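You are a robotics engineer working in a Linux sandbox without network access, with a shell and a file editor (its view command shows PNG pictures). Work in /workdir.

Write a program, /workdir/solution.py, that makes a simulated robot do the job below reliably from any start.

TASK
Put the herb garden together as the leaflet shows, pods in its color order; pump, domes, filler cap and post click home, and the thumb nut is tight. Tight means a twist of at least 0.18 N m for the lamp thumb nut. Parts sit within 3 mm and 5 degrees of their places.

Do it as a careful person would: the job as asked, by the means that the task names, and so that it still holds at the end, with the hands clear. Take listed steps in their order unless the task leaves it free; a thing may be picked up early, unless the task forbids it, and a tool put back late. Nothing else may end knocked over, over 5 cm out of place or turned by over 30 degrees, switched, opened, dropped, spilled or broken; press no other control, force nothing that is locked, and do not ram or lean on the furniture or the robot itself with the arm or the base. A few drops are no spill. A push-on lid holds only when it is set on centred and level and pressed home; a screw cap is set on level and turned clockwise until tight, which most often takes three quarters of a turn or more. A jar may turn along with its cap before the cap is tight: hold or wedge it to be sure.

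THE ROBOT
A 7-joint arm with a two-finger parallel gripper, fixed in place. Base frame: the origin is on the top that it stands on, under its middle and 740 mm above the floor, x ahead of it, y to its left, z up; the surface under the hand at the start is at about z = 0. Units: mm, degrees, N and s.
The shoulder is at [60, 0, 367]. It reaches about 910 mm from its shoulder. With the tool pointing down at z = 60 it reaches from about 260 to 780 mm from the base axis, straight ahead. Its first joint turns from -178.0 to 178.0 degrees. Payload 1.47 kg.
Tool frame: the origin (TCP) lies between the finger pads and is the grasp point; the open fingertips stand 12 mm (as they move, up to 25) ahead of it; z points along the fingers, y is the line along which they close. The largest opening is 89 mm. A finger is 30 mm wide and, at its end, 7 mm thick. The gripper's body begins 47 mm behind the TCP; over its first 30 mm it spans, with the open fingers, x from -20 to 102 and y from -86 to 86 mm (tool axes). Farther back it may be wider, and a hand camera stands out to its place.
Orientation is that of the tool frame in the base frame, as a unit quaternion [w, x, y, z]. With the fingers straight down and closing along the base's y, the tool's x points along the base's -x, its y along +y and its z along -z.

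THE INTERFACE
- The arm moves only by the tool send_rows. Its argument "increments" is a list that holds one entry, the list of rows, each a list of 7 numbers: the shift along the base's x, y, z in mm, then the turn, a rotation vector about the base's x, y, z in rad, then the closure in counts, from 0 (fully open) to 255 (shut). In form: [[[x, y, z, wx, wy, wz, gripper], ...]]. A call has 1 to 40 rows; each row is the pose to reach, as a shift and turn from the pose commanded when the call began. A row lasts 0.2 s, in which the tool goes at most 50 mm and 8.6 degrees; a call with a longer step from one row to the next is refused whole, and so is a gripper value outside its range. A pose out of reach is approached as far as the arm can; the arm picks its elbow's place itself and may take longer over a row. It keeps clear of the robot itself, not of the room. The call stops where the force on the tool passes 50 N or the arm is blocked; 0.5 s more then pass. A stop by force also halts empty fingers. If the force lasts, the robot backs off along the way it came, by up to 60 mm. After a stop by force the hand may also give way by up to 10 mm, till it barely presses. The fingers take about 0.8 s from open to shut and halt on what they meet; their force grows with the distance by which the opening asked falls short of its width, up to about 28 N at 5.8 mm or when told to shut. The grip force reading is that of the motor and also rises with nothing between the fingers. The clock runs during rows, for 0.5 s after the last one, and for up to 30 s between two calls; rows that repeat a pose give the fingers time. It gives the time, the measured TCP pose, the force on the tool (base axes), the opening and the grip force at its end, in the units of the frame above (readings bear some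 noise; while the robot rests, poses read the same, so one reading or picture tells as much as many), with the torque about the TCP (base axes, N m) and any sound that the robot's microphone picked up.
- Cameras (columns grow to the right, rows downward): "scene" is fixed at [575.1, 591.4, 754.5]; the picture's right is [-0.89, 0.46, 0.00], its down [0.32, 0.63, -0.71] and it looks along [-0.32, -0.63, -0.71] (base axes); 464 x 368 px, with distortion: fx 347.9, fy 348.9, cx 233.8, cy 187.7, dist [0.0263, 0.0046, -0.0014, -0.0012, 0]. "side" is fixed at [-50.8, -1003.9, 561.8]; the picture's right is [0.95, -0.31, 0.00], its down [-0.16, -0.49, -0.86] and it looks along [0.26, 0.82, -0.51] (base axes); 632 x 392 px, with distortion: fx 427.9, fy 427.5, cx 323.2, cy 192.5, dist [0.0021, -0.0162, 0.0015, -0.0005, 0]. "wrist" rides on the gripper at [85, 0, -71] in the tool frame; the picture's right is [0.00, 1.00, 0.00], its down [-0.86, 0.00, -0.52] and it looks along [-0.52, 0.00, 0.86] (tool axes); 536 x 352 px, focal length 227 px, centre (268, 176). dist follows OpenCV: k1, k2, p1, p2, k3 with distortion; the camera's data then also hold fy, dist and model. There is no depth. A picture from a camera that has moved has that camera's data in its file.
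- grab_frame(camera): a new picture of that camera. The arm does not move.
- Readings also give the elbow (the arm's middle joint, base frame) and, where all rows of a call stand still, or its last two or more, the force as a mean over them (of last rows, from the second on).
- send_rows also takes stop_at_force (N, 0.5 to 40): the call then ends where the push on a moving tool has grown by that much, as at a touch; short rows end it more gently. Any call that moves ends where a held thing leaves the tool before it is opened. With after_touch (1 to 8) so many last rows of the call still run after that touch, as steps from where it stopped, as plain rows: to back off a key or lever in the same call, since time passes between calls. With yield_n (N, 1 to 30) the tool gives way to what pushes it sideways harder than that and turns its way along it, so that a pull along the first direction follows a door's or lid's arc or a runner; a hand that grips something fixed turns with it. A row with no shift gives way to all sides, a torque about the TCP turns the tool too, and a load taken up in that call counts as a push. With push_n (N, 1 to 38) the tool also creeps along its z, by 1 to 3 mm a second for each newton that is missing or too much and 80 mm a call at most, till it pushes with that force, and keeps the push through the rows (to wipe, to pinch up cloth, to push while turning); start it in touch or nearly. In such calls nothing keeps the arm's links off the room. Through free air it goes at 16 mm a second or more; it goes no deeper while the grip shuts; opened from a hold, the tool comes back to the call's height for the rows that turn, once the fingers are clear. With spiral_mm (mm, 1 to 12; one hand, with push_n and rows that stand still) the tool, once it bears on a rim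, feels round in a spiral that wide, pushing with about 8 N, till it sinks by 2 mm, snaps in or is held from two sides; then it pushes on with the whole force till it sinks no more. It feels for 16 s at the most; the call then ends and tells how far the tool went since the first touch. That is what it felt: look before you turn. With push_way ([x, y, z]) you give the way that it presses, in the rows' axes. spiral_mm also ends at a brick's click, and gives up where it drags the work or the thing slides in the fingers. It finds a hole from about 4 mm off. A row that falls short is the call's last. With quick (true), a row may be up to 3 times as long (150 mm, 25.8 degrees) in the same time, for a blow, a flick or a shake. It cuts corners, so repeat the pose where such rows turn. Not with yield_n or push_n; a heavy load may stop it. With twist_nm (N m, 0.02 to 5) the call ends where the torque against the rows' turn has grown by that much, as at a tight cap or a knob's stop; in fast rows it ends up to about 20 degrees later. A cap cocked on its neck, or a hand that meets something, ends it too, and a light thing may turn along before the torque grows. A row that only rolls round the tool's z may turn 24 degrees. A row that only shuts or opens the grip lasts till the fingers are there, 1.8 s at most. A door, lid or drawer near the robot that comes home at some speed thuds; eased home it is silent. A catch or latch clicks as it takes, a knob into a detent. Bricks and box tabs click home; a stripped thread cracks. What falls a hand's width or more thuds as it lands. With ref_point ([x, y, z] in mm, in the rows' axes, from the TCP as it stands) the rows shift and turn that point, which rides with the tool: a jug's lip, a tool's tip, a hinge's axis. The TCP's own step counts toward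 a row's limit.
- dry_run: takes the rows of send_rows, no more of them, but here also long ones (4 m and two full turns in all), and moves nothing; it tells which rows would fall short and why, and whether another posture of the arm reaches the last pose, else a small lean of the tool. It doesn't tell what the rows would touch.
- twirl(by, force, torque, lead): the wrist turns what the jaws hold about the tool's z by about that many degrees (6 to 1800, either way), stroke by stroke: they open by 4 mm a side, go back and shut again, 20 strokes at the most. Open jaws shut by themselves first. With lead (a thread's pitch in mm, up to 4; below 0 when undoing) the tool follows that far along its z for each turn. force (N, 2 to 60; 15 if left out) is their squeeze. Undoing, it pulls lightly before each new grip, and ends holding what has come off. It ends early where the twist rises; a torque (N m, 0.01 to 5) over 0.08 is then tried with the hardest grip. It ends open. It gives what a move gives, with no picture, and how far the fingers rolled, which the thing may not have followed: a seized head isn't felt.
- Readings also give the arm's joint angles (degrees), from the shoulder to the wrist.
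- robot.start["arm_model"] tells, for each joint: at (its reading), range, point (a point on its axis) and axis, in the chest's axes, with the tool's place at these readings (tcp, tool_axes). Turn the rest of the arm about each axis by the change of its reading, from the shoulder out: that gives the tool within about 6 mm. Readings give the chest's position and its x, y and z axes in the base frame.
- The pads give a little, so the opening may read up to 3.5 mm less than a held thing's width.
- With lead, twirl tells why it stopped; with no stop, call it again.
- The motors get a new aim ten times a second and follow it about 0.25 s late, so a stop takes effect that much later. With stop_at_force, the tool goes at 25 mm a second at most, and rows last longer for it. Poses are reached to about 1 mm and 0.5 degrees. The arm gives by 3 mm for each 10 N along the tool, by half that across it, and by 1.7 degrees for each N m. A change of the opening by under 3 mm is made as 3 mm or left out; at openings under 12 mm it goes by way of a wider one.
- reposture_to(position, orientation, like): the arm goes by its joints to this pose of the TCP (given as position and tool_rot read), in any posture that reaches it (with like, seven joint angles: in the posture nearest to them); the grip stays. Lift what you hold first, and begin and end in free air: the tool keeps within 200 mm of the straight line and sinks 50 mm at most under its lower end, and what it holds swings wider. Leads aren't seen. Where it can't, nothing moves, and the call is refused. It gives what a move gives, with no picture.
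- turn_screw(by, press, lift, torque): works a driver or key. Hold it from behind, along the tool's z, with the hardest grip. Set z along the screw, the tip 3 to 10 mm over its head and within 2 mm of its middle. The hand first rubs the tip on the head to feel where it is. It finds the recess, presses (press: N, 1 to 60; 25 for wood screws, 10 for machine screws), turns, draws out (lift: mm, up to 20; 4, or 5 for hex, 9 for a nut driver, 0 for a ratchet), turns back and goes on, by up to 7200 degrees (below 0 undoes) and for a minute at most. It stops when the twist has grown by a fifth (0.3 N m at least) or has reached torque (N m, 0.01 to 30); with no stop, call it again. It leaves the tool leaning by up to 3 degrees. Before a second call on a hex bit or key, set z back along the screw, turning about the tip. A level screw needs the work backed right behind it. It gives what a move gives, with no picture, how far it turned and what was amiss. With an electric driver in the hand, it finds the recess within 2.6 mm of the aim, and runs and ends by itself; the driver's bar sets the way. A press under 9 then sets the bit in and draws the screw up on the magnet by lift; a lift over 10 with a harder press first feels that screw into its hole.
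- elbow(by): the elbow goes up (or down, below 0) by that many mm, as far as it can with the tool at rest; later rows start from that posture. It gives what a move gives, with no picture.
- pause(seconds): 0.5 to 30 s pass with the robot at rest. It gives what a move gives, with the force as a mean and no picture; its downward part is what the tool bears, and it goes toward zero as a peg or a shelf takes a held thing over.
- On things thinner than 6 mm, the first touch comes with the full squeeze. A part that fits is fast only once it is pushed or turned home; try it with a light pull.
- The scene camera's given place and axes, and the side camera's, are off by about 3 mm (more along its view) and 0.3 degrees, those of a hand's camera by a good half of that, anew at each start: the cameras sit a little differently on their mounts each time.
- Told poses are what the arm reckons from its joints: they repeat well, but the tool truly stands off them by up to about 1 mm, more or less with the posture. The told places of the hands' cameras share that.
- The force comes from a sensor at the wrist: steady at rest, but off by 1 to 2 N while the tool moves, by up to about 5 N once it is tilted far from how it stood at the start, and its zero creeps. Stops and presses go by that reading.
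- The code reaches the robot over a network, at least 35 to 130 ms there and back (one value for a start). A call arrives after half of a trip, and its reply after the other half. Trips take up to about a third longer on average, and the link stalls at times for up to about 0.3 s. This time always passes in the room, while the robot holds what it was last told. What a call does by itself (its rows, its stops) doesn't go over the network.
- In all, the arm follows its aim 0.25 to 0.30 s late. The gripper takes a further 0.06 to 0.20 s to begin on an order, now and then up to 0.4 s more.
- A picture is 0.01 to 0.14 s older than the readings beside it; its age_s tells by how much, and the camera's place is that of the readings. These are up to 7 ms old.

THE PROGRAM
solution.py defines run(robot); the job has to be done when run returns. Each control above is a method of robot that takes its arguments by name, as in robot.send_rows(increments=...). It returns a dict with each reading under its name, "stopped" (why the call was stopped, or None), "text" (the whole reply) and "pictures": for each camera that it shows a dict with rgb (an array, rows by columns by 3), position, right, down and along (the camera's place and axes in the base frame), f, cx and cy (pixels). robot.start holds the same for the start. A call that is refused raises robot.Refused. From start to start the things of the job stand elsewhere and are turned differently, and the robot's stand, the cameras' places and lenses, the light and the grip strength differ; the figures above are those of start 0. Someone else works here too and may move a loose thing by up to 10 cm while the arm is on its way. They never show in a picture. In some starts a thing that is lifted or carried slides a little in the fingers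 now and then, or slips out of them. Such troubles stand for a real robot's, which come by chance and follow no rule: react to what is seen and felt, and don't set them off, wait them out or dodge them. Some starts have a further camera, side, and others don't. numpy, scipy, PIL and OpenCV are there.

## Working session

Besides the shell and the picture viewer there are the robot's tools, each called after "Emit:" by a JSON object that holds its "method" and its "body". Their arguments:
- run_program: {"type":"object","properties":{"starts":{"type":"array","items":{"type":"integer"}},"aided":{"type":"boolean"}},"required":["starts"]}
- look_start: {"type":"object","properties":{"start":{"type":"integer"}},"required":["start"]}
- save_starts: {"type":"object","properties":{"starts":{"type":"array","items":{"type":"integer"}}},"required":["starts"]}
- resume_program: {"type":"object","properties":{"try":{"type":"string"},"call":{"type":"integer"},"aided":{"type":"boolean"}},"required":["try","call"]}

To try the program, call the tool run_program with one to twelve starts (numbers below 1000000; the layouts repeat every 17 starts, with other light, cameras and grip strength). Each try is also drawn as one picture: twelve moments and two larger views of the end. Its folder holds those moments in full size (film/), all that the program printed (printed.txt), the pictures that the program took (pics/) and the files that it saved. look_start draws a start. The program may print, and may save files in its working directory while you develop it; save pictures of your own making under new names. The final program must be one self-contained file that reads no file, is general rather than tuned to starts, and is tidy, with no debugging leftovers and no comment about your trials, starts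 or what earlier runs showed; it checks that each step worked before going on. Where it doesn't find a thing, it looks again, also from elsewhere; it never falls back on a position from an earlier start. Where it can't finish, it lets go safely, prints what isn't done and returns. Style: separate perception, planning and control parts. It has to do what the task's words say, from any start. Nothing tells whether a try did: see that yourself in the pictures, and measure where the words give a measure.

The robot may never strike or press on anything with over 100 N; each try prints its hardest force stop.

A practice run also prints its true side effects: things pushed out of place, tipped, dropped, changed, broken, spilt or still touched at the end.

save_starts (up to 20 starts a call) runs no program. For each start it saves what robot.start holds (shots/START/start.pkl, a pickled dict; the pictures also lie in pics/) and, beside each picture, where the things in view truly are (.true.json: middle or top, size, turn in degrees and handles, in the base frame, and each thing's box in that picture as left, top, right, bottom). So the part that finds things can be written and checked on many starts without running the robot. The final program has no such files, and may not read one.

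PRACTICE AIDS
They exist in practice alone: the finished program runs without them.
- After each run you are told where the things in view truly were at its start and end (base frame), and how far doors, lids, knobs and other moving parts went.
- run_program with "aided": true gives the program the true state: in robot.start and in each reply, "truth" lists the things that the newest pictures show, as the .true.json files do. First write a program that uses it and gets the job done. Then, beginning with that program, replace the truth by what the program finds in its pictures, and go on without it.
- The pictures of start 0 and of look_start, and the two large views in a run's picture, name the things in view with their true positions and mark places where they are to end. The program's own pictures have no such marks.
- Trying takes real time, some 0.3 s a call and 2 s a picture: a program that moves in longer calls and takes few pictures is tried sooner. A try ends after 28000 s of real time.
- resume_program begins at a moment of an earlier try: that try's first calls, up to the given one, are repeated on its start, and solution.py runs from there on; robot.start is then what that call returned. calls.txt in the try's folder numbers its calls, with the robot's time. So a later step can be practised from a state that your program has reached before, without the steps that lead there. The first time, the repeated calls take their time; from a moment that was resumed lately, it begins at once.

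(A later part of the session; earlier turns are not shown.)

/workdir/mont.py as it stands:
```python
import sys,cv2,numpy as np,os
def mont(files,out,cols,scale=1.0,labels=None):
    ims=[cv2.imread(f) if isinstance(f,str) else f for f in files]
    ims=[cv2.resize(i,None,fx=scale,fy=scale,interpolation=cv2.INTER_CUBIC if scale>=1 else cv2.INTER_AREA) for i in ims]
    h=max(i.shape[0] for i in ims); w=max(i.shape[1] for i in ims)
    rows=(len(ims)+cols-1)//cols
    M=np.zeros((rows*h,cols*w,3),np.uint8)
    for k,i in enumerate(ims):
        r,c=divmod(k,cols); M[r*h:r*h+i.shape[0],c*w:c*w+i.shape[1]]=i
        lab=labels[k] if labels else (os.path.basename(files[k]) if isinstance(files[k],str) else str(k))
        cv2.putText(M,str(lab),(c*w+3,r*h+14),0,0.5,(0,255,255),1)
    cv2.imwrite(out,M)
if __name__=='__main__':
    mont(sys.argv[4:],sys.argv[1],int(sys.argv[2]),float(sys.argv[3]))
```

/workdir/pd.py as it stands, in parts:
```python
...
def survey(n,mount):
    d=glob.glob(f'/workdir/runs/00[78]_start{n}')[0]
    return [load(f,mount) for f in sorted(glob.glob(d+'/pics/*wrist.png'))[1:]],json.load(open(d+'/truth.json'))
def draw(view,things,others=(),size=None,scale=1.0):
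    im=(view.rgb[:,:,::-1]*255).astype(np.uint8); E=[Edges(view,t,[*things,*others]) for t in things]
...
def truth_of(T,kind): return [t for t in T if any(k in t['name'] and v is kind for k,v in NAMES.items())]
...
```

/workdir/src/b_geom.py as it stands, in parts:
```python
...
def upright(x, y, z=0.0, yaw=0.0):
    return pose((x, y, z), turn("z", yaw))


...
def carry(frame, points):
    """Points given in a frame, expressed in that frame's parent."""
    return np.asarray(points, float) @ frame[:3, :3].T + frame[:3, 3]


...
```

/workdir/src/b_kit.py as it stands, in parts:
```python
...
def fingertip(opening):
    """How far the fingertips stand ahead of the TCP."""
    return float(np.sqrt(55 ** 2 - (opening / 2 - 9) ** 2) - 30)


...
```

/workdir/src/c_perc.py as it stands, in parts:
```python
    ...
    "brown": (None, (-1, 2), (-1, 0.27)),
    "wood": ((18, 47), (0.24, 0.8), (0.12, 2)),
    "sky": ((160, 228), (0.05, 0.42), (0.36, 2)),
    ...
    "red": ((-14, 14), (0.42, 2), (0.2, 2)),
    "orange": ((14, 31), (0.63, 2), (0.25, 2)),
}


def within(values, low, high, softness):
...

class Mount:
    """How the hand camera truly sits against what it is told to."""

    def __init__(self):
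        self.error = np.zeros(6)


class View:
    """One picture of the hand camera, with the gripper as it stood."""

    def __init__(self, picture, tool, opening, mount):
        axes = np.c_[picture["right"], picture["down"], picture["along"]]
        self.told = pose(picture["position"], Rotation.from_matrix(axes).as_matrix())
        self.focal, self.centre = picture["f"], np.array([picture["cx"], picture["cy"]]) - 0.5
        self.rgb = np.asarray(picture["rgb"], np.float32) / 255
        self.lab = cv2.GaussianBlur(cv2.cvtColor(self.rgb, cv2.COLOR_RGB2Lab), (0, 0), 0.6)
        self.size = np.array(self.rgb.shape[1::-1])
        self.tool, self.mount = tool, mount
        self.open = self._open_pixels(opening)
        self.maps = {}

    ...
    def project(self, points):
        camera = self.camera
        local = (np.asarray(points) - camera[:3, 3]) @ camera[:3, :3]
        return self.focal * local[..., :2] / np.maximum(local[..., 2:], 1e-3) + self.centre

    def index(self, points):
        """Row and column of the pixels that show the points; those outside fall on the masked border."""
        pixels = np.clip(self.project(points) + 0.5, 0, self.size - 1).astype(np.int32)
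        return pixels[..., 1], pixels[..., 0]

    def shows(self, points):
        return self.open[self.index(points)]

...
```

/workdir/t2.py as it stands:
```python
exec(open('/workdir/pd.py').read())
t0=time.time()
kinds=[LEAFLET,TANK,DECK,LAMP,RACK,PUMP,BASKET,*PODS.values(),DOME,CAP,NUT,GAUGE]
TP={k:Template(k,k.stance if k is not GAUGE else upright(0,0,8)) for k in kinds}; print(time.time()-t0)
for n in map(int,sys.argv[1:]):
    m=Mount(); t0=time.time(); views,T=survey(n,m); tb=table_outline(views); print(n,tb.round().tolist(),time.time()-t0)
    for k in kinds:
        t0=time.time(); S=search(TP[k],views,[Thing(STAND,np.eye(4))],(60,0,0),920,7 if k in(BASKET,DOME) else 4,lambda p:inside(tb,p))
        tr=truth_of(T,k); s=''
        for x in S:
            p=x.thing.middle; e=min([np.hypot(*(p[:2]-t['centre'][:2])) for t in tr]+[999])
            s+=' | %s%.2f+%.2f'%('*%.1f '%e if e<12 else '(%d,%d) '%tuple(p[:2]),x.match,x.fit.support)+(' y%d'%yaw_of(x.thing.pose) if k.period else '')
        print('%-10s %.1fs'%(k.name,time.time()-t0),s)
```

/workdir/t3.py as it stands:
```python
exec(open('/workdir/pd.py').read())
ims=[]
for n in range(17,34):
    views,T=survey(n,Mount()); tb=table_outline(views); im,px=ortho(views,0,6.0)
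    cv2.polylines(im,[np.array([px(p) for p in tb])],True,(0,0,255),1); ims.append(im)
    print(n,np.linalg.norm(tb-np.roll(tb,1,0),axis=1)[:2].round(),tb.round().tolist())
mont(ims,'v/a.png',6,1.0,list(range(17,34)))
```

View /workdir/v/a.png

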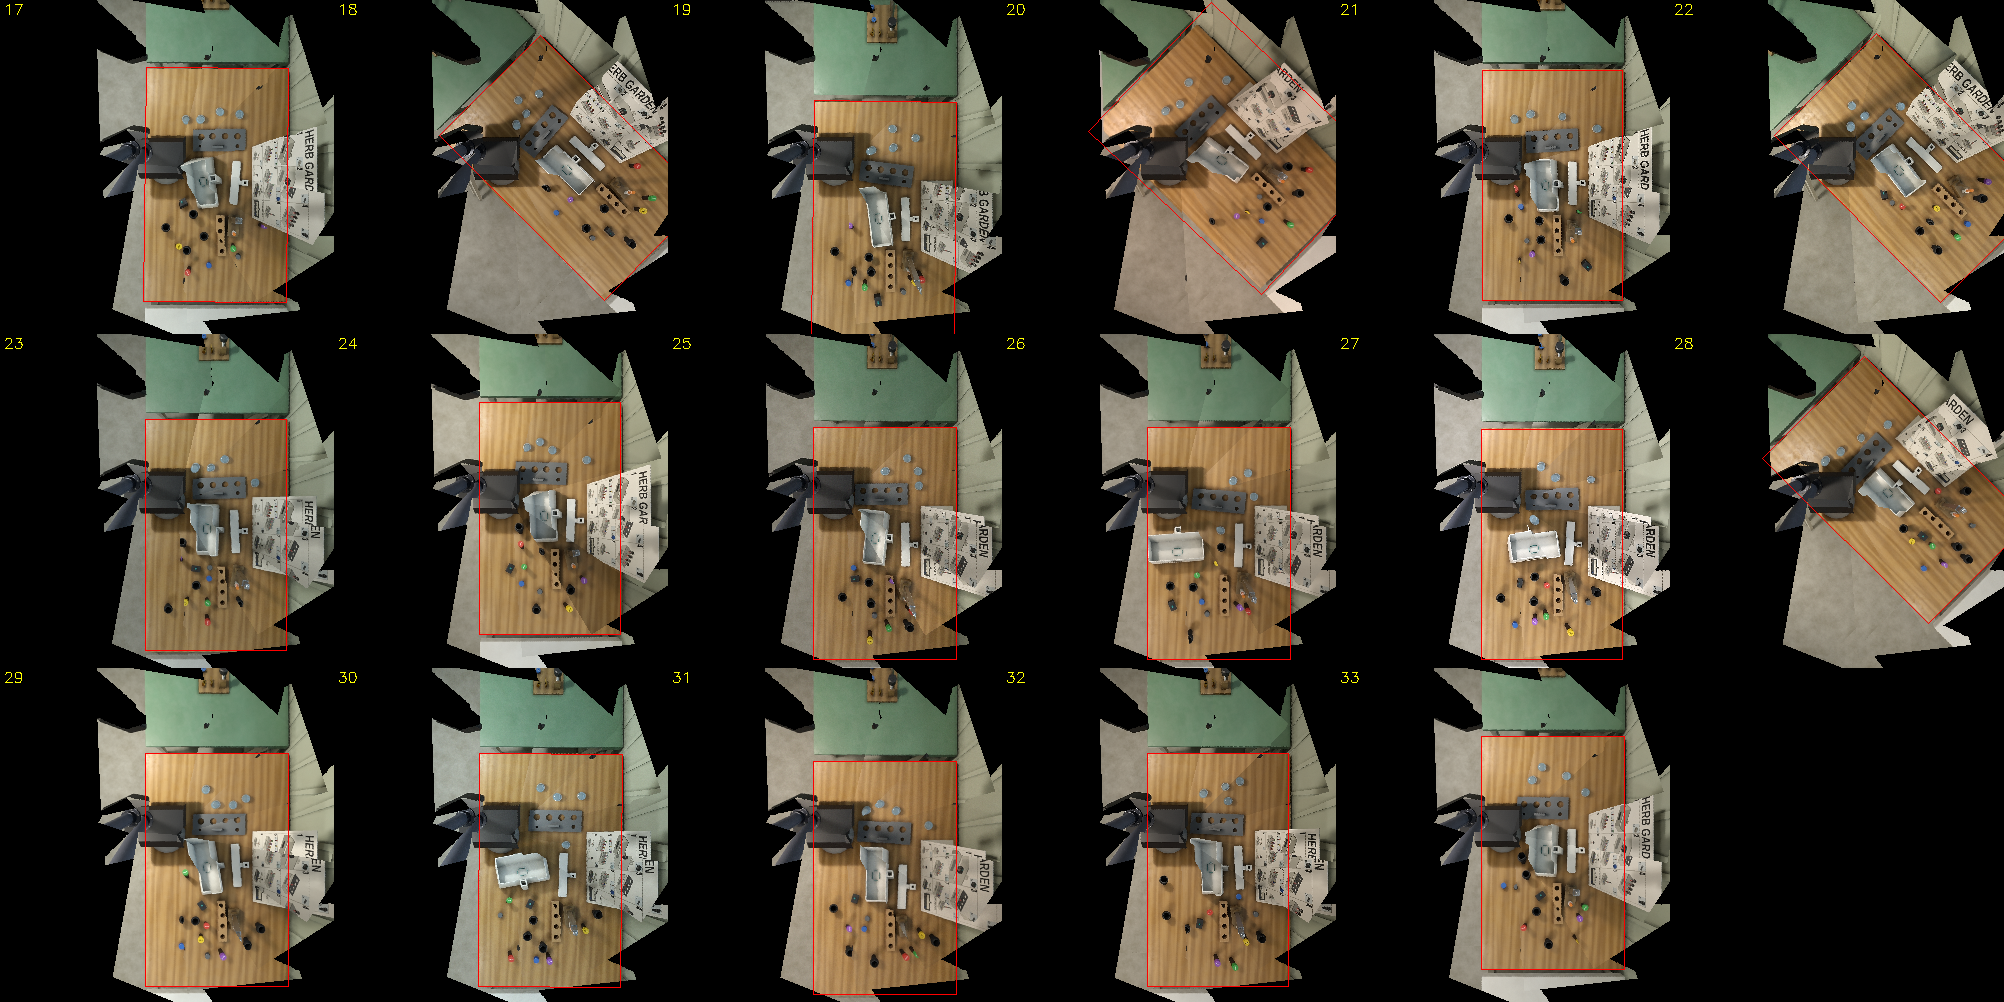

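```bash
cd /workdir && cat > t4.py <<'EOF'
exec(open('/workdir/pd.py').read())
for n in range(17,34):
    views,T=survey(n,Mount())
    band=np.array([np.median(v.rgb[-4:,200:336].reshape(-1,3),axis=0) for v in views]); b=np.median(band/band[:,1:2],axis=0)
    L=truth_of(T,LAMP)[0]; fr=upright(*L['centre'][:2],0,L['yaw']); P=carry(fr,[(x,y,16) for x in range(-100,100,10) for y in (-35,-25,-15)])
    c=[np.median(v.rgb[v.index(P)][v.shows(P)],axis=0) for v in views if v.shows(P).sum()>30]; c=np.array(c); l=np.median(c/c[:,1:2],axis=0)
    px=np.vstack([v.rgb[v.open][::7] for v in views]); hsv=cv2.cvtColor(px[None],cv2.COLOR_RGB2HSV)[0]
    w=(hsv[:,0]>15)&(hsv[:,0]<50)&(hsv[:,1]>.35)&(hsv[:,2]>.2); wood=np.median(px[w]/px[w][:,1:2],axis=0)
    print(n,'band',b,band[:,1].round(2),'lamp',l,c[:,1].round(2),'wood',wood,np.percentile(hsv[w,0],[5,50,95]).round(),np.percentile(hsv[w,1],[5,50,95]))
EOF
python3 t4.py
```

```text
17 band [0.99 1.   0.94] [0.67 0.71 0.7  0.68 0.66 0.64 0.71 0.66] lamp [0.97 1.   0.97] [0.73 0.75 0.79] wood [1.24 1.   0.64] [34. 36. 38.] [0.39 0.49 0.57]
18 band [1.04 1.   0.95] [0.49 0.72 0.67 0.69 0.63 0.6  0.59 0.58] lamp [0.99 1.   0.98] [0.64 0.64 0.64 0.62] wood [1.29 1.   0.63] [32. 34. 35.] [0.4  0.51 0.6 ]
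19 band [0.99 1.   0.96] [0.68 0.72 0.58 0.6  0.62 0.64 0.66 0.71] lamp [0.98 1.   0.95] [0.76 0.76 0.67 0.72] wood [1.26 1.   0.62] [34. 36. 38.] [0.4  0.51 0.6 ]
20 band [1.1  1.   0.92] [0.46 0.88 0.79 0.78 0.68 0.66 0.63 0.7 ] lamp [1.07 1.   0.92] [0.63 0.63 0.66] wood [1.39 1.   0.6 ] [28. 30. 32.] [0.44 0.57 0.65]
21 band [1.   1.   0.98] [0.85 0.78 0.8  0.7  0.75 0.7  0.69 0.7 ] lamp [1.   1.   0.96] [0.73 0.77 0.79] wood [1.28 1.   0.63] [32. 34. 36.] [0.4  0.51 0.6 ]
22 band [1.15 1.   0.72] [0.44 0.45 0.41 0.57 0.59 0.43 0.49 0.66] lamp [0.98 1.   0.96] [0.69 0.7  0.65 0.69] wood [1.28 1.   0.62] [32. 34. 37.] [0.41 0.52 0.6 ]
23 band [0.97 1.   0.98] [0.59 0.62 0.62 0.59 0.58 0.64 0.71 0.6 ] lamp [0.94 1.   0.99] [0.58 0.61 0.6  0.57] wood [1.23 1.   0.64] [34. 37. 39.] [0.39 0.48 0.57]
24 band [1.   1.   0.97] [0.7  0.71 0.55 0.7  0.74 0.7  0.68 0.73] lamp [0.98 1.   0.98] [0.57 0.69 0.74] wood [1.27 1.   0.63] [33. 35. 37.] [0.4  0.5  0.59]
25 band [1.   1.   0.97] [0.74 0.68 0.72 0.64 0.64 0.63 0.62 0.65] lamp [0.99 1.   0.97] [0.57 0.7  0.64] wood [1.29 1.   0.63] [31. 34. 36.] [0.4  0.51 0.6 ]
26 band [1.04 1.   0.96] [0.7  0.69 0.59 0.61 0.61 0.72 0.7  0.64] lamp [1.02 1.   0.95] [0.79 0.69 0.62 0.66] wood [1.31 1.   0.62] [31. 33. 35.] [0.42 0.53 0.61]
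27 band [1.01 1.   0.99] [0.75 0.82 0.78 0.69 0.74 0.7  0.79 0.76] lamp [0.99 1.   0.99] [0.77 0.79 0.71] wood [1.28 1.   0.66] [31. 33. 35.] [0.39 0.49 0.57]
28 band [1.16 1.   0.72] [0.51 0.4  0.38 0.58 0.67 0.47 0.53 0.6 ] lamp [0.99 1.   0.95] [0.65 0.67 0.73] wood [1.3  1.   0.62] [32. 34. 35.] [0.41 0.53 0.61]
29 band [1.02 1.   0.87] [0.53 0.6  0.57 0.5  0.28 0.64 0.71 0.69] lamp [0.96 1.   0.98] [0.7  0.65 0.64 0.69] wood [1.26 1.   0.64] [33. 35. 37.] [0.4  0.49 0.58]
30 band [0.93 1.   1.02] [0.92 0.87 0.75 0.75 0.7  0.78 0.74 0.74] lamp [0.93 1.   1.01] [0.72 0.66 0.72] wood [1.2  1.   0.65] [35. 38. 42.] [0.38 0.46 0.54]
31 band [1.04 1.   0.96] [0.75 0.71 0.61 0.67 0.6  0.67 0.71 0.68] lamp [1.02 1.   0.96] [0.83 0.71 0.68 0.71] wood [1.31 1.   0.62] [31. 33. 35.] [0.41 0.52 0.61]
32 band [1.03 1.   0.95] [0.64 0.62 0.52 0.61 0.55 0.53 0.62 0.59] lamp [1.   1.   0.96] [0.61 0.55 0.65 0.59] wood [1.31 1.   0.62] [31. 33. 35.] [0.42 0.53 0.62]
33 band [1.05 1.   0.82] [0.34 0.43 0.73 0.45 0.41 0.48 0.64 0.6 ] lamp [1.01 1.   0.95] [0.7  0.75 0.69] wood [1.3  1.   0.62] [32. 34. 35.] [0.4  0.52 0.6 ]
```

```bash
cd /workdir && python3 - <<'EOF'
s=open('src/c_perc.py').read()
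s=s.replace('''"wood": ((18, 47), (0.24, 0.8), (0.12, 2)),''','''"wood": ((24, 43), (0.3, 0.78), (0.1, 2)),''')
s=s.replace('''class Mount:
    """How the hand camera truly sits against what it is told to."""

    def __init__(self):
        self.error = np.zeros(6)
''','''class Mount:
    """What is learnt about the hand camera: how it sits against what it is told to, and its colour balance."""

    def __init__(self):
        self.error = np.zeros(6)
        self.balance = np.ones(3, np.float32)

    def balance_on_wood(self, pictures):
        """Takes the colour cast out, by the wooden top that fills much of the pictures."""
        pixels = np.vstack([np.asarray(picture["rgb"], np.float32)[::4, ::4].reshape(-1, 3) for picture in pictures])
        hue, saturation, value = cv2.cvtColor(pixels[None], cv2.COLOR_RGB2HSV)[0].T
        wood = pixels[(hue > 15) & (hue < 50) & (saturation > 0.35) & (value > 50)]
        if len(wood) > 500:
            self.balance = np.clip(WOOD_TINT / np.median(wood / wood[:, 1:2], axis=0), 0.8, 1.25).astype(np.float32)
''')
s=s.replace('''    "orange": ((14, 31), (0.63, 2), (0.25, 2)),
}
''','''    "orange": ((14, 31), (0.63, 2), (0.25, 2)),
}
WOOD_TINT = np.array([1.29, 1.0, 0.64])
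''')
s=s.replace('''self.rgb = np.asarray(picture["rgb"], np.float32) / 255''','''self.rgb = np.minimum(np.asarray(picture["rgb"], np.float32) / 255 * mount.balance, 1)''')
open('src/c_perc.py','w').write(s)
s=open('pd.py').read()
s=s.replace('''    d=glob.glob(f'/workdir/runs/00[78]_start{n}')[0]
''','''    d=glob.glob(f'/workdir/runs/00[78]_start{n}')[0]
    mount.balance_on_wood([{'rgb':cv2.imread(f)[:,:,::-1]} for f in sorted(glob.glob(d+'/pics/*wrist.png'))[1:]])
''')
open('pd.py','w').write(s)
EOF
python3 t3.py | cut -c1-22 | tr '\n' ' '; sed -i 's/LAMP,RACK,PUMP/LAMP,PUMP/' t2.py; python3 t2.py 32 20 26
```

```text
17 [1402.  856.] [[-13 18 [ 856. 1393.] [[-36 19 [1400.  860.] [[-13 20 [ 856. 1393.] [[-43 21 [ 840. 1380.] [[-12 22 [ 863. 1400.] [[-36 23 [1390.  850.] [[-13 24 [ 840. 1390.] [[-12 25 [1395.  856.] [[-13 26 [1397.  852.] [[-13 27 [1380.  840.] [[-12 28 [ 856. 1400.] [[-43 29 [1390.  860.] [[-13 30 [1396.  856.] [[-13 31 [ 860. 1400.] [[-13 32 [1390.  840.] [[-12 33 [1400.  860.] [[-13 0.11247467994689941
32 [[-120.0, -900.0], [720.0, -900.0], [720.0, 490.0], [-120.0, 490.0]] 0.8483603000640869
leaflet    6.1s  | (245,-184) 0.74+0.28 y90 | (-138,-338) 0.71+0.26 y-89 | (673,-150) 0.73+0.16 y1 | (700,2) 0.71+0.17 y18
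tank       5.9s  | *1.2 0.58+0.55 y-88 | (243,-201) 0.63+0.42 y90 | (710,-203) 0.50+0.13 y10 | (628,-101) 0.52+0.08 y-57
deck       5.1s  | *0.1 0.91+0.62 y-2 | (362,62) 0.68+0.36 y-2 | (218,69) 0.58+0.42 y-2 | *0.1 0.64+0.23 y177
lamp       5.6s  | *1.0 0.93+0.69 y-88 | (404,-185) 0.73+0.14 y90 | (532,-76) 0.66+0.13 y91 | (328,-238) 0.62+0.10 y-83
pump       5.5s  | *1.2 0.88+0.78 y81 | *1.4 0.74+0.30 y38 | *1.5 0.73+0.28 y130 | (429,95) 0.45+0.15 y87
basket     0.4s  | *2.3 0.81+0.75 | *0.8 0.86+0.66 | *1.0 0.81+0.70 | *2.2 0.77+0.73 | (659,472) 0.59+0.11 | (531,-565) 0.58+0.12 | (609,485) 0.54+0.08
green pod  1.0s  | *10.1 0.75+0.27 | (360,-723) 0.56+0.16 | (163,62) 0.45+0.05 | (135,61) 0.44+0.04
purple pod 1.1s  | *0.8 0.81+0.72 | *9.9 0.66+0.34 | (163,62) 0.45+0.05 | (135,61) 0.44+0.04
yellow pod 1.1s  | *0.7 0.75+0.75 | (163,62) 0.45+0.05 | (135,61) 0.44+0.04 | (153,47) 0.44+0.03
red pod    1.1s  | *1.1 0.85+0.80 | (163,62) 0.45+0.05 | (135,61) 0.44+0.04 | (153,47) 0.44+0.03
dome       0.6s  | *0.3 0.79+0.75 | *0.6 0.78+0.73 | *0.6 0.79+0.71 | (208,252) 0.67+0.67 | (215,-202) 0.38+0.14 | (217,-238) 0.40+0.11 | (216,-174) 0.40+0.11
filler cap 0.6s  | (414,-369) 0.89+0.60 | (660,-329) 0.48+0.18 | (425,-374) 0.39+0.06
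thumb nut  1.2s  | (192,-517) 0.75+0.25 | (432,82) 0.68+0.15 | (433,108) 0.69+0.14 | (156,117) 0.65+0.09
gauge      1.5s  | (411,312) 0.34+0.11 | (545,14) 0.35+0.09 | (338,292) 0.33+0.07 | (408,-89) 0.32+0.07
20 [[-435.0, 255.0], [550.0, -730.0], [1155.0, -125.0], [170.0, 860.0]] 0.8799316883087158
leaflet    6.3s  | (574,422) 0.82+0.28 y54 | (631,229) 0.76+0.18 y-36 | (507,269) 0.73+0.19 y119 | (615,346) 0.74+0.10 y17
tank       5.9s  | *1.7 0.59+0.45 y-36 | (312,29) 0.63+0.30 y143 | (531,351) 0.56+0.09 y0 | (619,374) 0.51+0.13 y-73
deck       4.4s  | *0.4 0.86+0.43 y44 | (239,325) 0.71+0.26 y44 | (137,224) 0.53+0.28 y45 | *0.7 0.62+0.14 y-135
lamp       5.2s  | *1.5 0.92+0.61 y-45 | (439,132) 0.78+0.10 y133 | (420,319) 0.67+0.09 y136 | (379,58) 0.62+0.12 y-40
pump       5.9s  | *4.5 0.80+0.63 y45 | *10.7 0.76+0.30 y136 | *4.2 0.76+0.23 y-172 | (258,397) 0.46+0.10 y149
basket     0.5s  | *3.5 0.89+0.55 | *3.0 0.79+0.49 | *1.1 0.76+0.52 | *3.2 0.83+0.43 | (73,194) 0.62+0.08 | (106,783) 0.50+0.11 | (122,150) 0.50+0.06
green pod  1.0s  | *3.7 0.77+0.81 | (574,-234) 0.44+0.37 | (261,-329) 0.44+0.35 | (672,-313) 0.53+0.24
purple pod 1.0s  | *2.0 0.81+0.67 | (574,-234) 0.44+0.37 | (261,-329) 0.44+0.35 | (86,247) 0.44+0.09
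yellow pod 1.0s  | *2.4 0.88+0.64 | (574,-234) 0.44+0.37 | (261,-329) 0.44+0.35 | (86,247) 0.44+0.09
red pod    1.0s  | *3.5 0.79+0.77 | (574,-234) 0.44+0.37 | (261,-329) 0.44+0.35 | (777,-9) 0.62+0.17
dome       0.5s  | (341,514) 0.75+0.83 | *0.8 0.77+0.71 | *2.7 0.74+0.70 | *0.7 0.55+0.60 | (326,-13) 0.33+0.17 | (312,-2) 0.36+0.11 | (363,-42) 0.30+0.14
filler cap 0.6s  | (549,-323) 0.86+0.56 | (703,225) 0.33+0.12
thumb nut  1.0s  | (538,-179) 0.85+0.46 | (546,-464) 0.65+0.26 | (347,526) 0.70+0.18 | (322,338) 0.70+0.13
gauge      1.1s  | (474,0) 0.40+0.19 | (345,496) 0.39+0.12 | (71,391) 0.37+0.13 | (120,503) 0.37+0.09
26 [[-132.0, -950.0], [720.0, -958.0], [733.0, 440.0], [-119.0, 448.0]] 0.6434135437011719
leaflet    4.8s  | (622,-437) 0.72+0.17 y136 | (-97,-300) 0.76+0.10 y154 | (-130,-369) 0.74+0.09 y-83 | (7,-354) 0.74+0.07 y-152
tank       4.6s  | (49,-320) 0.67+0.49 y-175 | (74,-286) 0.58+0.40 y4 | (-6,-292) 0.63+0.30 y4 | (-88,-303) 0.59+0.15 y171
deck       3.5s  | *1.6 0.95+0.54 y-5 | (374,-7) 0.74+0.33 y-5 | (231,5) 0.60+0.36 y-5 | *1.0 0.69+0.20 y174
lamp       4.6s  | *1.0 0.94+0.75 y-91 | (409,-255) 0.79+0.08 y86 | (-58,-362) 0.62+0.17 y-176 | (88,-352) 0.65+0.13 y-178
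pump       5.3s  | *1.4 0.91+0.85 y112 | *1.0 0.75+0.28 y67 | *1.2 0.65+0.32 y-4 | (436,-61) 0.45+0.06 y28
basket     0.4s  | *0.7 0.83+0.69 | *1.4 0.85+0.62 | *1.0 0.81+0.65 | *1.0 0.71+0.62 | (713,-381) 0.38+0.21 | (658,432) 0.48+0.10 | (-116,241) 0.41+0.11
green pod  0.8s  | *0.3 0.76+0.79 | (148,-508) 0.44+0.38 | (318,-283) 0.45+0.35 | (-3,-495) 0.44+0.23
purple pod 0.9s  | *0.9 0.76+0.84 | (148,-508) 0.44+0.38 | (318,-283) 0.45+0.35 | *11.1 0.57+0.18
yellow pod 0.9s  | *0.9 0.87+0.72 | (148,-508) 0.44+0.38 | (318,-283) 0.45+0.35 | (-3,-495) 0.44+0.23
red pod    0.9s  | *1.3 0.79+0.82 | *11.9 0.70+0.33 | (148,-508) 0.44+0.38 | (318,-283) 0.45+0.35
dome       0.4s  | (507,23) 0.78+0.76 | *1.2 0.80+0.68 | *0.5 0.71+0.74 | *1.7 0.69+0.66 | (515,-574) 0.27+0.19
filler cap 0.6s  | (195,-597) 0.90+0.62 | (656,-412) 0.29+0.16
thumb nut  1.0s  | (226,-670) 0.81+0.53 | (16,-608) 0.71+0.26 | (-73,-349) 0.69+0.20 | (447,33) 0.67+0.13
gauge      1.1s  | (486,-551) 0.40+0.28 | (53,-212) 0.41+0.14 | (189,-233) 0.36+0.16 | (324,-186) 0.38+0.13
```

```bash
cd /workdir && cat > t5.py <<'EOF'
exec(open('/workdir/pd.py').read())
ims=[];lab=[]
for n in (20,23,26,29,32):
    views,T=survey(n,Mount()); g=truth_of(T,GAUGE)[0]; fr=upright(*g['centre'][:2],0,g['yaw'])@upright(-65,0)
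    for k,v in enumerate(views[:5]):
        P=v.project(carry(fr,[(x,y,z) for x in(-30,90) for y in(-30,30) for z in(0,38)]+[(0,0,244),(65,0,106)])); c=(P.min(0)+P.max(0))/2
        if not v.shows(carry(fr,[(0,0,100),(65,0,100),(0,0,240)])).any(): continue
        im=cv2.getRectSubPix((v.rgb[...,::-1]*255).astype(np.uint8),(140,140),tuple(c)); ims.append(im); lab.append(f'{n}/{k}')
mont(ims,'v/a.png',5,2.4,lab)
EOF
python3 t5.py
```

```text
(no output)
```

View /workdir/v/a.png

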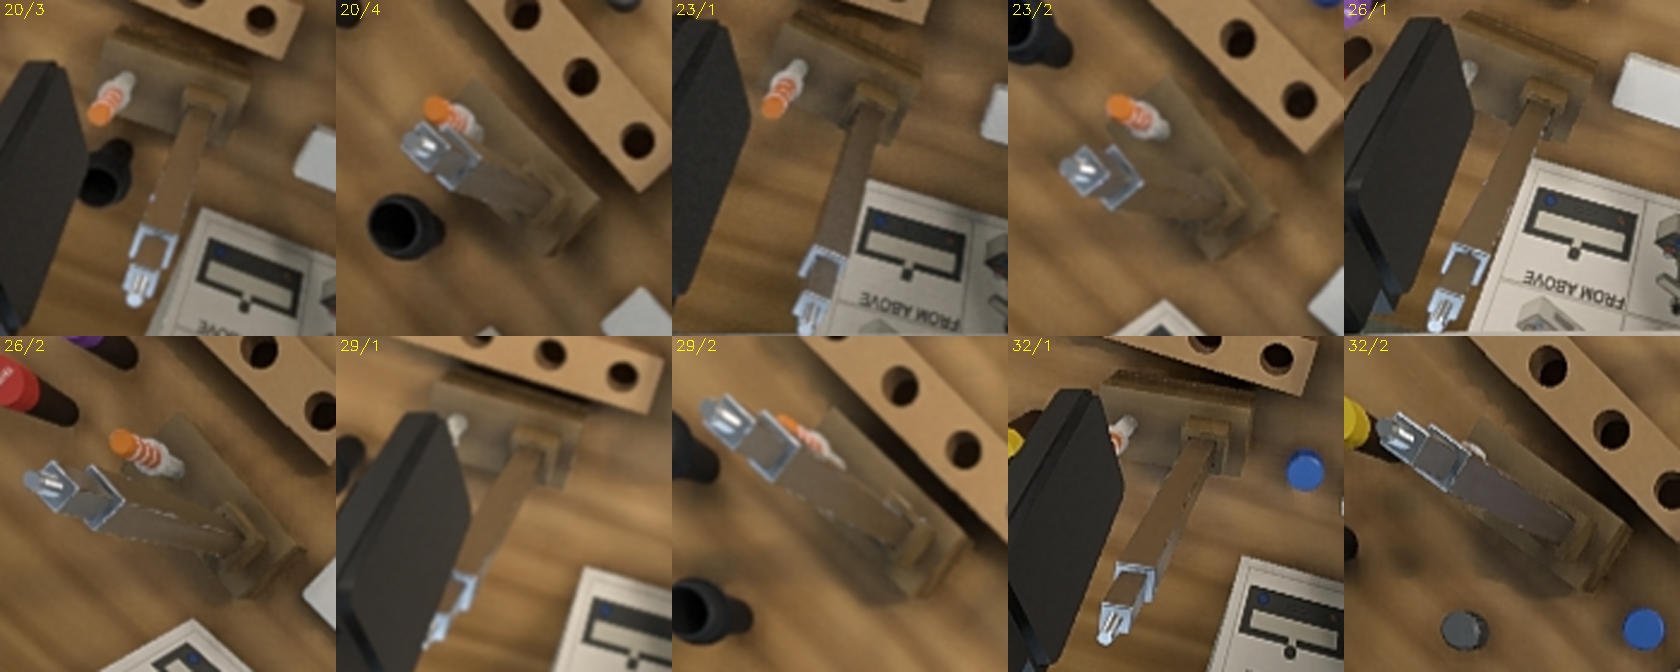

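```bash
cd /workdir
cat > t6.py <<'EOF'
exec(open('/workdir/pd.py').read())
m=Mount(); views,T=survey(32,m); m.error=np.array([2.26,-0.72,-1.80,-0.20,-0.18,-0.12])
ims=[]
for k in (0,5):
  v=views[k]
  for x0 in (60,320):
    im=(np.clip(v.rgb[200:345,x0:x0+156,::-1]*2.2,0,1)**.8*255).astype(np.uint8); s=5; im=cv2.resize(im,None,fx=s,fy=s,interpolation=cv2.INTER_CUBIC)
    if k==5:
      tip=fingertip(88.8)
      for sx in(-15,15):
        for sy in (-1,1):
          for y,z in((44.4,tip),(51.4,tip),(44.4,tip-30)):
            p=v.project(carry(v.tool,(sx,sy*y,z))); cv2.circle(im,tuple(((p-(x0,200)+.5)*s).astype(int)),3,(0,0,255),-1)
    ims.append(im)
mont(ims,'v/a.png',2,1.0); print(fingertip(88.8))
EOF
python3 t6.py
```

```text
12.093229859444143
```

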